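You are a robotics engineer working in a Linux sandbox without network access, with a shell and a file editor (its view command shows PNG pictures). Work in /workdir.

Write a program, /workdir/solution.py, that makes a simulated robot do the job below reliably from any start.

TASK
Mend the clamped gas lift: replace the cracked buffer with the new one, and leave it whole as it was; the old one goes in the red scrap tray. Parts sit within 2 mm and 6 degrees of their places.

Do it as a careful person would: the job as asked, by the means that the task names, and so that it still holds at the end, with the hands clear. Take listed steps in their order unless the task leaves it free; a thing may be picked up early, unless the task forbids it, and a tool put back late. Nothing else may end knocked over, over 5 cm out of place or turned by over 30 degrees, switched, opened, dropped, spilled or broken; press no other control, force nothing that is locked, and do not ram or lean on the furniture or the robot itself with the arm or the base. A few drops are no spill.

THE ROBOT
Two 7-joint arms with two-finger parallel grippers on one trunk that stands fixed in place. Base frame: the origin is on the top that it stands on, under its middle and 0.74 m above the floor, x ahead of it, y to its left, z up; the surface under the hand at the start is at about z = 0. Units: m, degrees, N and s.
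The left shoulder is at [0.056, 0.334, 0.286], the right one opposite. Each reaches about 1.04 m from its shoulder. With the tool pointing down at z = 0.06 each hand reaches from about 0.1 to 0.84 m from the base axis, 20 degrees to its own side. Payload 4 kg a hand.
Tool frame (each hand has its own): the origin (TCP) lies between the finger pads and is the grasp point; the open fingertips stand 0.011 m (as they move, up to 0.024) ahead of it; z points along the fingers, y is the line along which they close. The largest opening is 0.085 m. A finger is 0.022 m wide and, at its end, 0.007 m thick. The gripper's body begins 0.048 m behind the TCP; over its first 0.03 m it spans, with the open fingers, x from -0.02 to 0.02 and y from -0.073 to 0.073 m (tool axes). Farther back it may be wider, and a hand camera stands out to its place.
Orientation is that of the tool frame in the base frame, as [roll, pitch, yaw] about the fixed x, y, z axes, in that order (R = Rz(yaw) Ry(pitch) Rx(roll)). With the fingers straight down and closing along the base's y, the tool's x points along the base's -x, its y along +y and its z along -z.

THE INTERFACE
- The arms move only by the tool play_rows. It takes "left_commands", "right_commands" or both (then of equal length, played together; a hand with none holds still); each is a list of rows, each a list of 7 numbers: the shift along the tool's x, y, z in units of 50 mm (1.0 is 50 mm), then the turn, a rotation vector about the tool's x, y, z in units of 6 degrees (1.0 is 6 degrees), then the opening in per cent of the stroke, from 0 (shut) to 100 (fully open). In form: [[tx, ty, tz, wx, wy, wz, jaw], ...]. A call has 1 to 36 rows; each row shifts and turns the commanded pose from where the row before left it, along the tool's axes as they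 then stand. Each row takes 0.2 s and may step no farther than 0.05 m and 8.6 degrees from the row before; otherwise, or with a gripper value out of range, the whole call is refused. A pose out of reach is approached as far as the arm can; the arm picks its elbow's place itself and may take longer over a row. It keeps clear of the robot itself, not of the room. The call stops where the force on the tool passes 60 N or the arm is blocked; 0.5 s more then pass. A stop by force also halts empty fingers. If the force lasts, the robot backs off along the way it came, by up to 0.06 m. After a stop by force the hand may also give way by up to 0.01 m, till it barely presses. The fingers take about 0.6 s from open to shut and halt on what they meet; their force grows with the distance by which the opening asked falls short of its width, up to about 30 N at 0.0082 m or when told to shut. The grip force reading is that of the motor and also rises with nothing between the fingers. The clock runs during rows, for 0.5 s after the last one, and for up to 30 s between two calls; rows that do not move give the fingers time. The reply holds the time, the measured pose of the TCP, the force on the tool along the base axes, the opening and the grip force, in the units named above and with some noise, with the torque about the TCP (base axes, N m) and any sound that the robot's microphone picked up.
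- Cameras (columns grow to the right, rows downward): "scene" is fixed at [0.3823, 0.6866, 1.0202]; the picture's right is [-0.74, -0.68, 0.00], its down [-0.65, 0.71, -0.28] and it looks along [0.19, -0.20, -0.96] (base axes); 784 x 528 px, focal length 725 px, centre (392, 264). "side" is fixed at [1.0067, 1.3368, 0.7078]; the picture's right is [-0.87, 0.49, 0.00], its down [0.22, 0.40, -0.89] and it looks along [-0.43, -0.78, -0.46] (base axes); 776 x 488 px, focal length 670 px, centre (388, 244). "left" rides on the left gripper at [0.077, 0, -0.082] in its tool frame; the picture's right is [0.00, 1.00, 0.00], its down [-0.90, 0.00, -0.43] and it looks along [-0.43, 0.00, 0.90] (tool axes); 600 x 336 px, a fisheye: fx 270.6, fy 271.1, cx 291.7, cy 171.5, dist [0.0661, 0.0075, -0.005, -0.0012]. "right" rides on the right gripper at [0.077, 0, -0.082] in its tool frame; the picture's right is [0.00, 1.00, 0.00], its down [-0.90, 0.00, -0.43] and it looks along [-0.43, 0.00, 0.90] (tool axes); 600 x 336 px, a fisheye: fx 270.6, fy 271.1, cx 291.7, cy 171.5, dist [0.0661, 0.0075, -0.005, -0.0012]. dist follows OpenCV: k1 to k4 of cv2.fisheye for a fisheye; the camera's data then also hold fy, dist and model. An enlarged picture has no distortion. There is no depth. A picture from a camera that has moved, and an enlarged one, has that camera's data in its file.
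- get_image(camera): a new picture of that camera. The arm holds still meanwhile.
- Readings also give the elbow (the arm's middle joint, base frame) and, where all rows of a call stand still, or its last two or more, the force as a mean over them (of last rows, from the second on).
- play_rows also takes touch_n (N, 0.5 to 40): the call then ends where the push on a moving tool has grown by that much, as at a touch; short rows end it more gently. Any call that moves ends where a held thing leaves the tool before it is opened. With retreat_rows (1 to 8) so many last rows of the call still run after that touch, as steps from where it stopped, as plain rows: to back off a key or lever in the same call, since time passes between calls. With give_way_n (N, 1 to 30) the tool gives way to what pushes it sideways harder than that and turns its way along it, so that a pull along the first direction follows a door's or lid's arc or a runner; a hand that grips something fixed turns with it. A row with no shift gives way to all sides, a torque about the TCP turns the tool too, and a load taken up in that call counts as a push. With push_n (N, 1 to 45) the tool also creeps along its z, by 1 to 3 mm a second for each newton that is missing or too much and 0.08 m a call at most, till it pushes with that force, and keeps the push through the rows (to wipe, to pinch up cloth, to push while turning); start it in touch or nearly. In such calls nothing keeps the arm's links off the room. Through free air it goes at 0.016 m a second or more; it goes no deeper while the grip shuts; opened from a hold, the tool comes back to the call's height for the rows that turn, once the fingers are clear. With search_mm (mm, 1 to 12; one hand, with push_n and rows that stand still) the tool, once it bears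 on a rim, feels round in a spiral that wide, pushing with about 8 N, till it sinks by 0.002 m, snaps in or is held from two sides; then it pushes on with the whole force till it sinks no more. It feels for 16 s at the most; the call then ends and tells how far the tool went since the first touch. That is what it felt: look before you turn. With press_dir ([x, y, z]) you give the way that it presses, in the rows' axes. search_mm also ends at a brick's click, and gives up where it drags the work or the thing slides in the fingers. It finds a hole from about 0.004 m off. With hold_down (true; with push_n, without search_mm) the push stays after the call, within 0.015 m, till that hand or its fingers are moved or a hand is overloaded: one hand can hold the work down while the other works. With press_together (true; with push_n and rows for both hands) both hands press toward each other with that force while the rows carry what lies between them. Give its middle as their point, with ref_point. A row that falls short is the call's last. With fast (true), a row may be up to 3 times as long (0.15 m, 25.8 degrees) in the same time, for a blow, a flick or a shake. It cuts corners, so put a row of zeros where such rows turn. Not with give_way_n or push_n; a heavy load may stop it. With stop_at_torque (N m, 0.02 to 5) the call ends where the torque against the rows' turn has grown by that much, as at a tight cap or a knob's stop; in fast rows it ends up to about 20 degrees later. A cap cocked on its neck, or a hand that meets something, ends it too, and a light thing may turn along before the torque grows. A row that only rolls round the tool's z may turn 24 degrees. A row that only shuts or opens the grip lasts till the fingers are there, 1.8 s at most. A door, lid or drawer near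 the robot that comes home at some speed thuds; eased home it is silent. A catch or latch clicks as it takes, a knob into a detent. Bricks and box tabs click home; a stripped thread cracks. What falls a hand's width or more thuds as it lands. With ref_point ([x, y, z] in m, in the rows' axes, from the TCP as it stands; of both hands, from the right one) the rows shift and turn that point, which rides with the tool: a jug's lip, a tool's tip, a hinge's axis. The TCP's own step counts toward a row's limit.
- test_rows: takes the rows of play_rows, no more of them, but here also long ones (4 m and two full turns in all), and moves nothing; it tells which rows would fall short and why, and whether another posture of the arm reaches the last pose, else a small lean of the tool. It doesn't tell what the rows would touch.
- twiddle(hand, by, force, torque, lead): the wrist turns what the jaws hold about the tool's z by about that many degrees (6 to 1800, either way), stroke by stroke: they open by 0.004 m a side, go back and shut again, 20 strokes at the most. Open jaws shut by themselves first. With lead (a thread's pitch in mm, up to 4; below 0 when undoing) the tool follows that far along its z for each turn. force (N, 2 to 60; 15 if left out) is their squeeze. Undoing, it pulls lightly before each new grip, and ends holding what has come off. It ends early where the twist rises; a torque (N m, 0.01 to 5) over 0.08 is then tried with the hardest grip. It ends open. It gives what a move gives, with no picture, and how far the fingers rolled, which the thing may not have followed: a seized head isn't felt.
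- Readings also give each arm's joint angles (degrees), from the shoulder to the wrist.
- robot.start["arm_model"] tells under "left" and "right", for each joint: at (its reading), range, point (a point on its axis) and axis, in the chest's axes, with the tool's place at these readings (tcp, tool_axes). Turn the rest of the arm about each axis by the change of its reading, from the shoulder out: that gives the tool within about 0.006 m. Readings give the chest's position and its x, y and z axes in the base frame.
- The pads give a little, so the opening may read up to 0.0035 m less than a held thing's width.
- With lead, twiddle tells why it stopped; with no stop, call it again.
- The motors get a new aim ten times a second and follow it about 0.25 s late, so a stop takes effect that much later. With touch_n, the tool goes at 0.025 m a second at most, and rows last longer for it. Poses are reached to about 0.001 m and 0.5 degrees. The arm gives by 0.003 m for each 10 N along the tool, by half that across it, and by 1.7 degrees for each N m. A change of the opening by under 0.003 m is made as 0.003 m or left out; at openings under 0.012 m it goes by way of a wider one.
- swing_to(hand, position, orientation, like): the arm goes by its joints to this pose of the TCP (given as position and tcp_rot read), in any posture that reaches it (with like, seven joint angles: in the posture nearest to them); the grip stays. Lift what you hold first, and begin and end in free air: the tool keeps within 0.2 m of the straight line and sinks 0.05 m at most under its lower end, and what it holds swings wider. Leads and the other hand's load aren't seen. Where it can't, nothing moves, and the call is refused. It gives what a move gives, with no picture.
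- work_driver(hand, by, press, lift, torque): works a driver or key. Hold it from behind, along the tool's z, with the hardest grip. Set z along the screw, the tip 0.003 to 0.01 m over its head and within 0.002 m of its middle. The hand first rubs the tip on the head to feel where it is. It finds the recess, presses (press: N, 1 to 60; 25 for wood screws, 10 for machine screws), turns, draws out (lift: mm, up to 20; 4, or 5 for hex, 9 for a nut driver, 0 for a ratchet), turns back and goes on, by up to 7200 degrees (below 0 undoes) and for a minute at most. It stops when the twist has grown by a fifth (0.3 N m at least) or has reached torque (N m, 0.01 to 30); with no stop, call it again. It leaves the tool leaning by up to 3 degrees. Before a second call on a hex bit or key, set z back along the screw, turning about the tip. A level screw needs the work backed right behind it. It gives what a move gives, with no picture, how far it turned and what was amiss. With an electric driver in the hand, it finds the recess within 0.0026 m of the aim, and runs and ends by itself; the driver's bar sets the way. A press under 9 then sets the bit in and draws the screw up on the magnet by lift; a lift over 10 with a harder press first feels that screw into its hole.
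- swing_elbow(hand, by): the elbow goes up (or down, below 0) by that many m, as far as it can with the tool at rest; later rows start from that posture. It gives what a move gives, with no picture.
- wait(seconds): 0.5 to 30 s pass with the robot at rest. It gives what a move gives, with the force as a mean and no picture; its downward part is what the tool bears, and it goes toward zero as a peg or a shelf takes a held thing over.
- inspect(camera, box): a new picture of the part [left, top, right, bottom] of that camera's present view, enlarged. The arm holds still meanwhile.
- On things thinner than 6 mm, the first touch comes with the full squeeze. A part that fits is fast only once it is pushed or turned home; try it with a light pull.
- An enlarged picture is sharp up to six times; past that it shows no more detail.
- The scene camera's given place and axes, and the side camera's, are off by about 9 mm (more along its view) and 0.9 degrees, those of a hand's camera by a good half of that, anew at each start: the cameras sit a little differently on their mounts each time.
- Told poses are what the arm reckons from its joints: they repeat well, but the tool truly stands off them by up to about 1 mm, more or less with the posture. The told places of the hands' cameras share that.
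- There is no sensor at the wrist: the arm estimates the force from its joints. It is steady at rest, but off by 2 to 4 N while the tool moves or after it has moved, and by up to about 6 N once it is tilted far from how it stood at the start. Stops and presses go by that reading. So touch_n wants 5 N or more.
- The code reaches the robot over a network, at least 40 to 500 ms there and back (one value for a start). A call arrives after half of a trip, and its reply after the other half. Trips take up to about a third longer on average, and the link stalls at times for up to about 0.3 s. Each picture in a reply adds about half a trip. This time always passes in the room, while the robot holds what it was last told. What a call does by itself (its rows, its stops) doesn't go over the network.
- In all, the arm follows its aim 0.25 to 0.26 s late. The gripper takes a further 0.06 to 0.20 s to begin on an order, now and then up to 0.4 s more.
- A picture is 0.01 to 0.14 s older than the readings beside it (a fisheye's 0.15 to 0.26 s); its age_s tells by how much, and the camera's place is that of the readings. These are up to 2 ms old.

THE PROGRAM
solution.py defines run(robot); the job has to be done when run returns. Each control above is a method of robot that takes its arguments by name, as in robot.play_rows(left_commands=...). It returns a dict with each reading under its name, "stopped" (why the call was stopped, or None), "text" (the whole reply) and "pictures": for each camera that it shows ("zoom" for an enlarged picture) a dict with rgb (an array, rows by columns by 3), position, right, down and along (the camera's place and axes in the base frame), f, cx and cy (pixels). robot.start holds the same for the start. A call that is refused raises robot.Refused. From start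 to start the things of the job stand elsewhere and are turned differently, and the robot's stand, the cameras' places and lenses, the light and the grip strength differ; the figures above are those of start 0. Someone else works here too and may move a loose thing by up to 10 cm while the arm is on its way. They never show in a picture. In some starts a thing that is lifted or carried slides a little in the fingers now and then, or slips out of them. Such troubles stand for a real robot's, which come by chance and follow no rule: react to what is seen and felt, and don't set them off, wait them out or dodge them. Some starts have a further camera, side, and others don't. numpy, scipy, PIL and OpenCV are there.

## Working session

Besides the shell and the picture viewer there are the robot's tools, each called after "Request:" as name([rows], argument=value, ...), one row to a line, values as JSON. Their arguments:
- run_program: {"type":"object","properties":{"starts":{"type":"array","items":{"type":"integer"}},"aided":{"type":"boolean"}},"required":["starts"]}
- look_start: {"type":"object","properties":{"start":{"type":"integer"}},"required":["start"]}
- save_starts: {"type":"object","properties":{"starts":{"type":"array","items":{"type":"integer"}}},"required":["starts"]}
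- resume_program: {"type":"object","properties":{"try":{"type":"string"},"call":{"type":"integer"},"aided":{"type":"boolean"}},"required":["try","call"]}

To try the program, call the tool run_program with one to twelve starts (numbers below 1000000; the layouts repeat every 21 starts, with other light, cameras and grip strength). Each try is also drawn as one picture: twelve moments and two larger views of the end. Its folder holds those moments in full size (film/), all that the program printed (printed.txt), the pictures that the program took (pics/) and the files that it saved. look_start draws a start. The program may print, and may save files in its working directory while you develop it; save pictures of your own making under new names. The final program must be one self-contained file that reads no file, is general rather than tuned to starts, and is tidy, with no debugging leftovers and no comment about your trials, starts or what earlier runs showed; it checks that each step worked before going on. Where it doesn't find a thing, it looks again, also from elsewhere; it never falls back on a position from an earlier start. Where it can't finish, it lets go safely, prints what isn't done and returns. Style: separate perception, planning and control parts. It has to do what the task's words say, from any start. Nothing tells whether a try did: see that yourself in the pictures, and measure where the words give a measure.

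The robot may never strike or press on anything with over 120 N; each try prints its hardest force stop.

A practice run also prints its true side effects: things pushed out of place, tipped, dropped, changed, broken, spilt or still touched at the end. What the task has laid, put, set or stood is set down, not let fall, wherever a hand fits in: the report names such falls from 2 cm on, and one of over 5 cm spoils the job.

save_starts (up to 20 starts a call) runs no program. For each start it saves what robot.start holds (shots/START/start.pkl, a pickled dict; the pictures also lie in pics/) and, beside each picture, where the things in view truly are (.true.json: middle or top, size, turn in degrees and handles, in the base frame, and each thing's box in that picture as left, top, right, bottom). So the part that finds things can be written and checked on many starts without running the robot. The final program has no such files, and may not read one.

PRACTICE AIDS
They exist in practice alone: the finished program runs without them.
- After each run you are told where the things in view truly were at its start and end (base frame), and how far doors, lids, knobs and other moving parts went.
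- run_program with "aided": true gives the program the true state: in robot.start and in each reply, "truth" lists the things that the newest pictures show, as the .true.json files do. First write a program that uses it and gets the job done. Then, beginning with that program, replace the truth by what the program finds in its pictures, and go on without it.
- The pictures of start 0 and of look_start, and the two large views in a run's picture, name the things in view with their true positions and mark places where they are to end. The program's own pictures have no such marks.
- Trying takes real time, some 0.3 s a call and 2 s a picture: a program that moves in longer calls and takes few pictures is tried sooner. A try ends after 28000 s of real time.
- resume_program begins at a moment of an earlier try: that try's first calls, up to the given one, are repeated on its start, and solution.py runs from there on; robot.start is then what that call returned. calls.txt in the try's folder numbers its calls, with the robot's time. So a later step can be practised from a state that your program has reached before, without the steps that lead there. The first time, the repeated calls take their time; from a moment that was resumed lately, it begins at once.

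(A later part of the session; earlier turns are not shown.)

View /workdir/tmp/a.png

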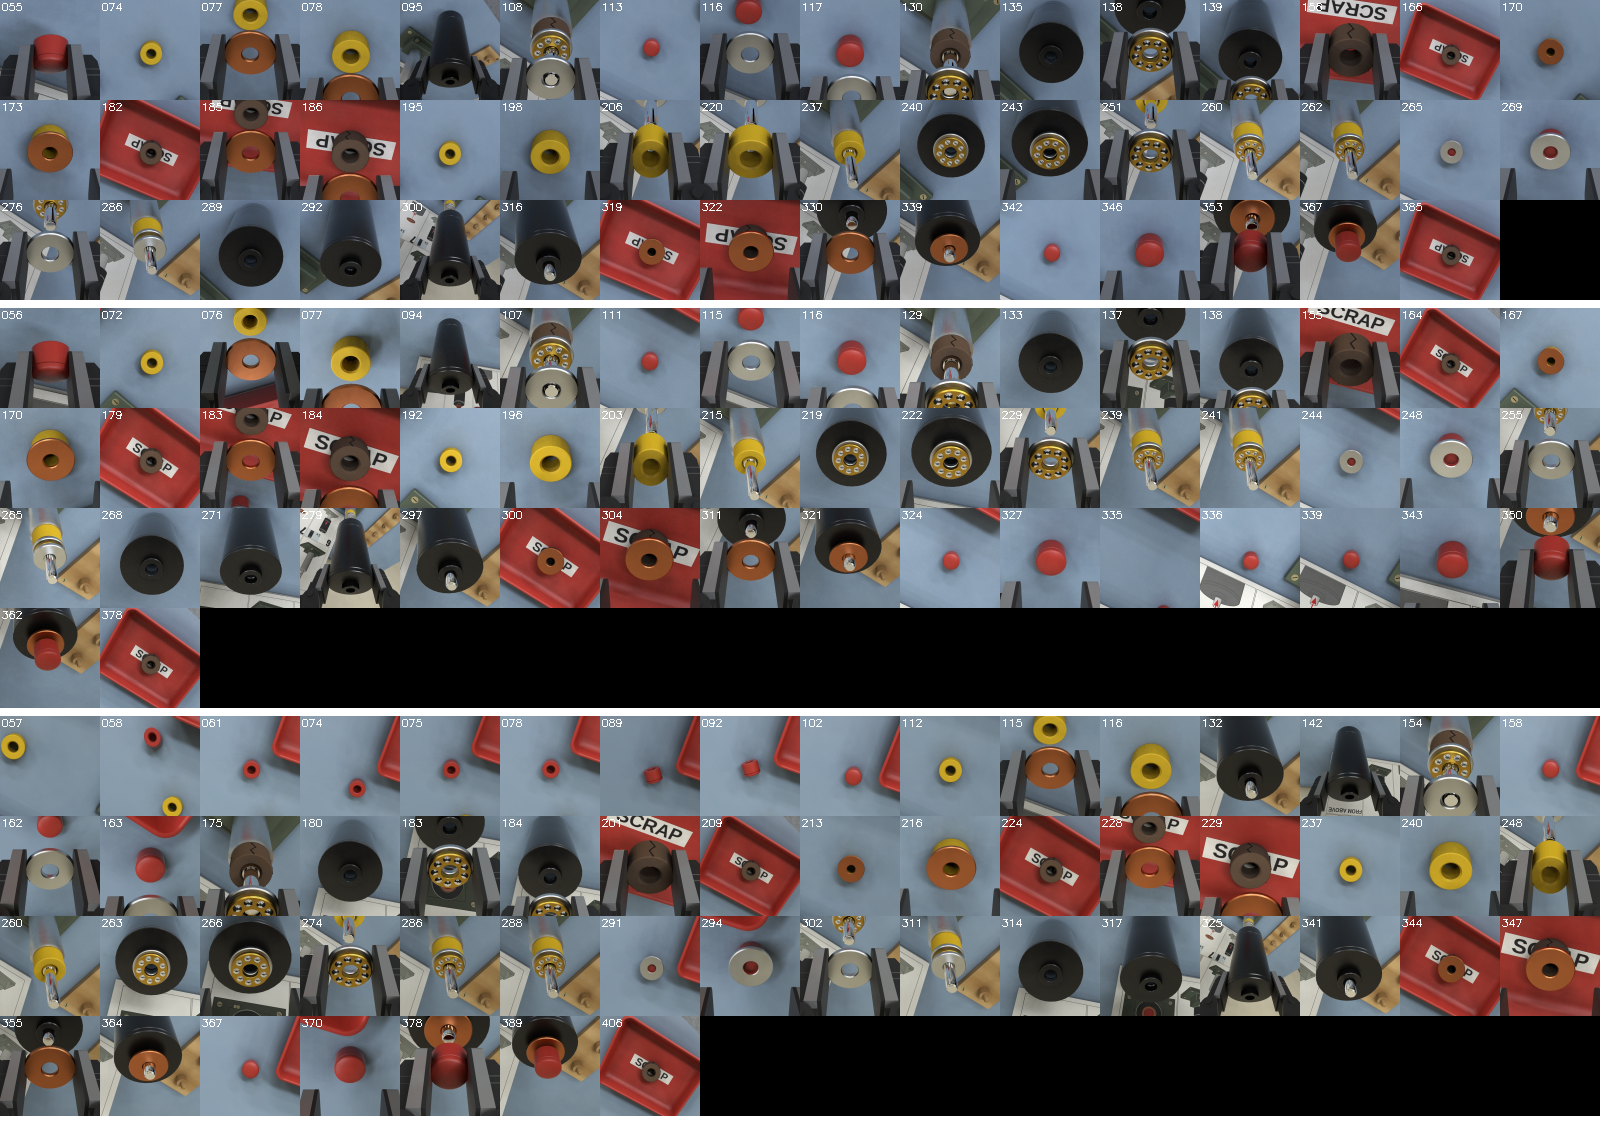

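View /workdir/runs/091_start252008/film.png

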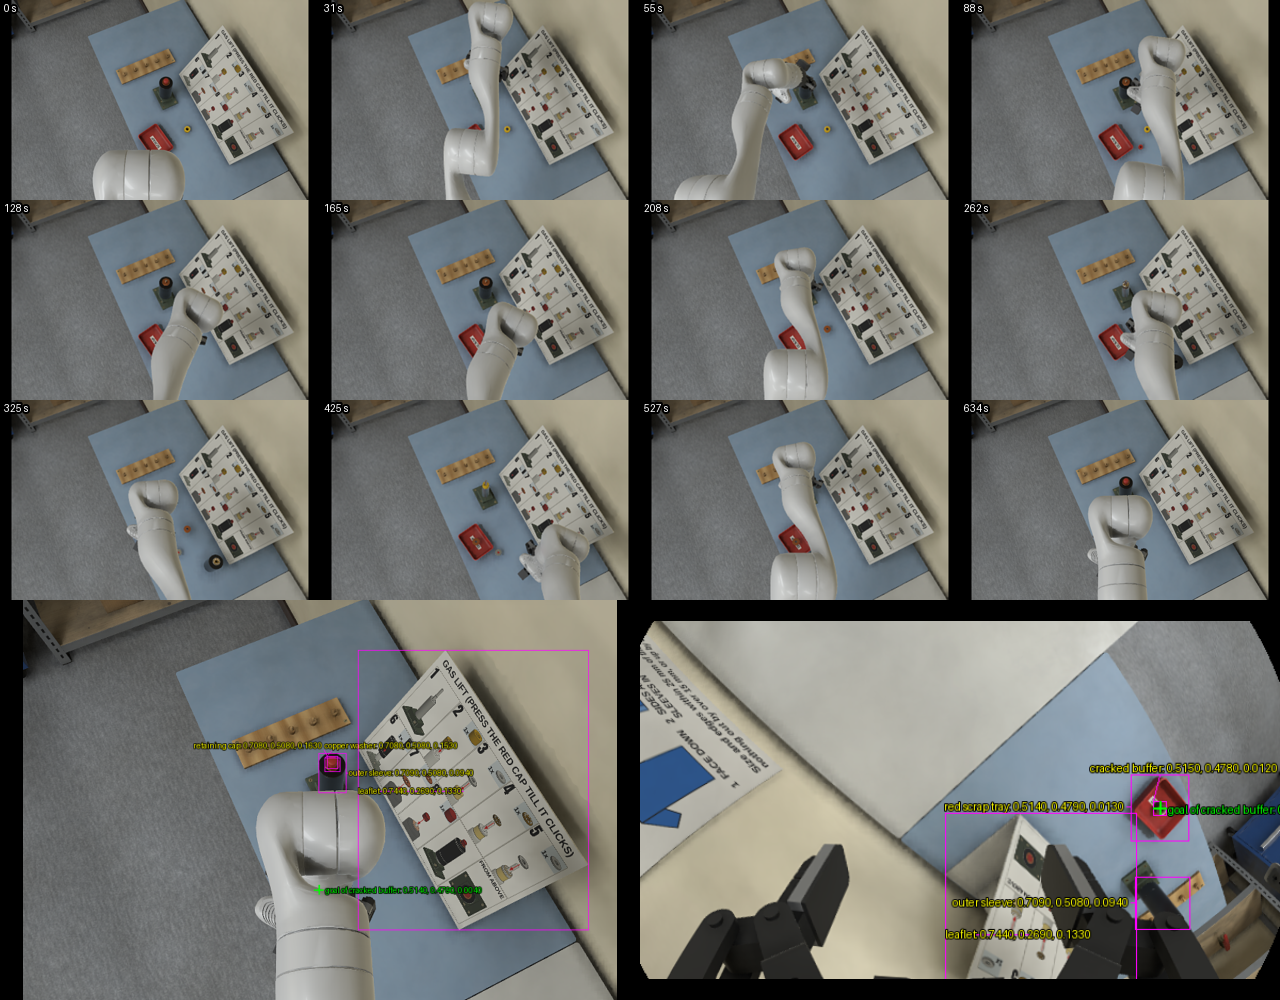

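```bash
cd /workdir; for d in runs/089_* runs/091_*; do printf "%s:%s " ${d#*start} $(ls $d/pics/*_zoom.png | wc -l); done; echo; md5sum solution.py runs/091_start252008/solution.py runs/089_start209/solution.py
python3 - <<'E'
import glob,cv2,numpy as np
rows=[]
for d in sorted(glob.glob('runs/089_*')+glob.glob('runs/091_*')):
    fs=sorted(glob.glob(d+'/pics/*_zoom.png'))
    if len(fs)>53 and not any(k in d for k in ('start1001','231002','252008','9011')) or d.endswith('10013') and len(fs)>53:
        print(d,len(fs)); ims=[]
        for f in fs[7:]:
            im=cv2.resize(cv2.imread(f),(80,80),interpolation=cv2.INTER_AREA); cv2.putText(im,f.split('/')[-1][:3],(1,10),0,0.35,(255,255,255)); ims.append(im)
        while len(ims)%17: ims.append(ims[0]*0)
        rows+=[np.hstack(ims[i:i+17]) for i in range(0,len(ims),17)]+[np.full((8,1360,3),255,np.uint8)]
if rows: cv2.imwrite('tmp/b.png',np.vstack(rows))
E
```

```text
1001:54 10013:53 11014:54 2002:54 209:53 3003:53 4005:53 5006:53 6007:53 7009:53 8010:52 9011:48 105011:54 126012:53 147013:54 168018:53 189019:53 210020:53 21003:53 231002:57 252008:62 42004:53 63005:53 84006:53 
1aebf6a3881ad61e64f48f9c5aeb34d3  solution.py
1aebf6a3881ad61e64f48f9c5aeb34d3  runs/091_start252008/solution.py
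1aebf6a3881ad61e64f48f9c5aeb34d3  runs/089_start209/solution.py
runs/089_start11014 54
runs/089_start2002 54
runs/091_start105011 54
runs/091_start147013 54
```

View /workdir/tmp/b.png

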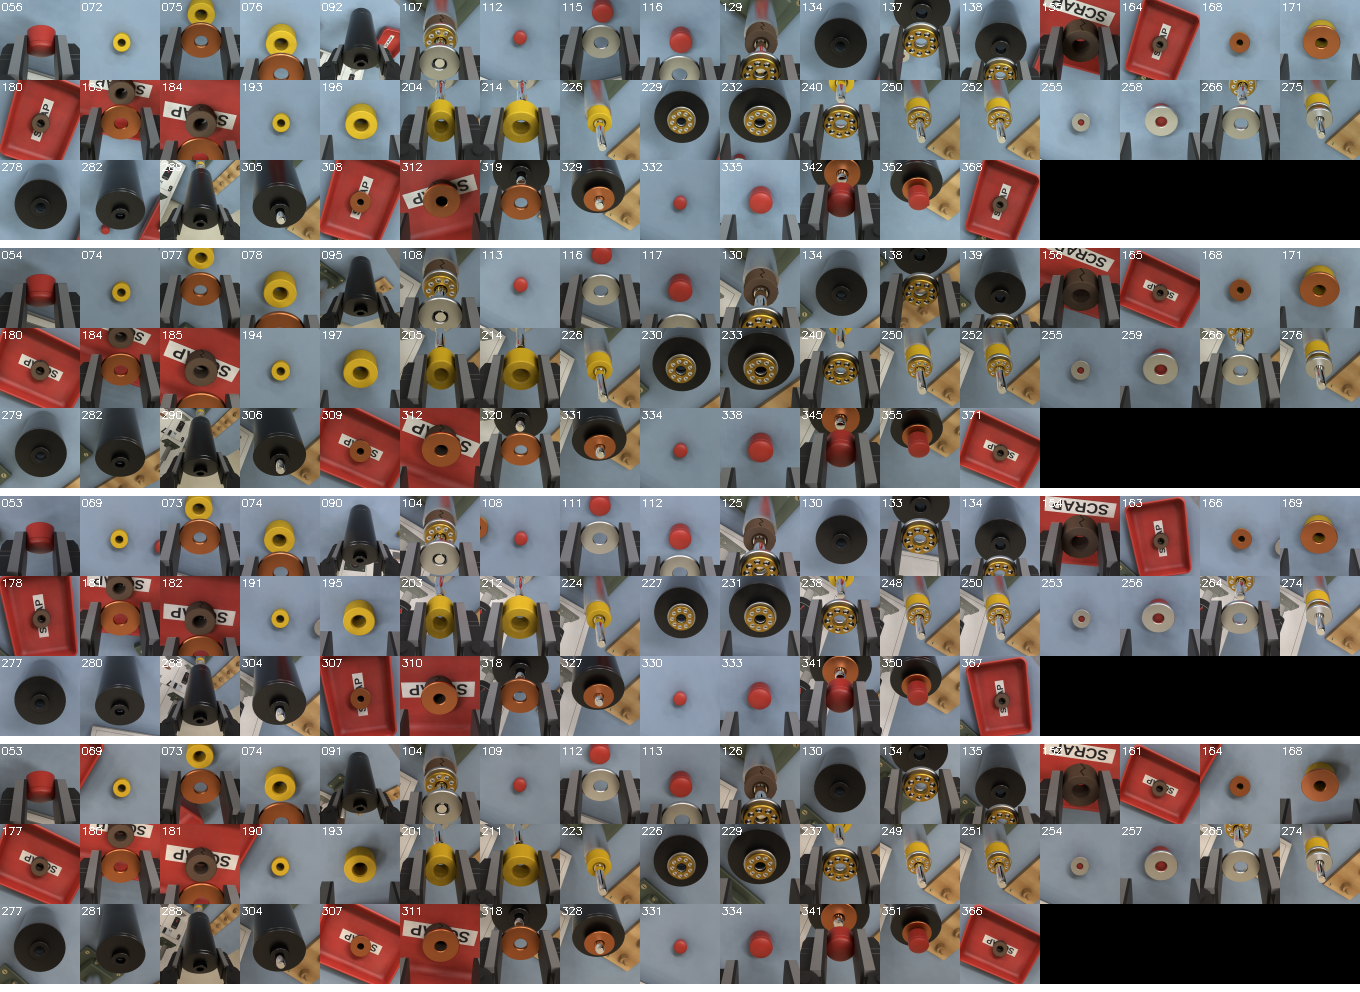

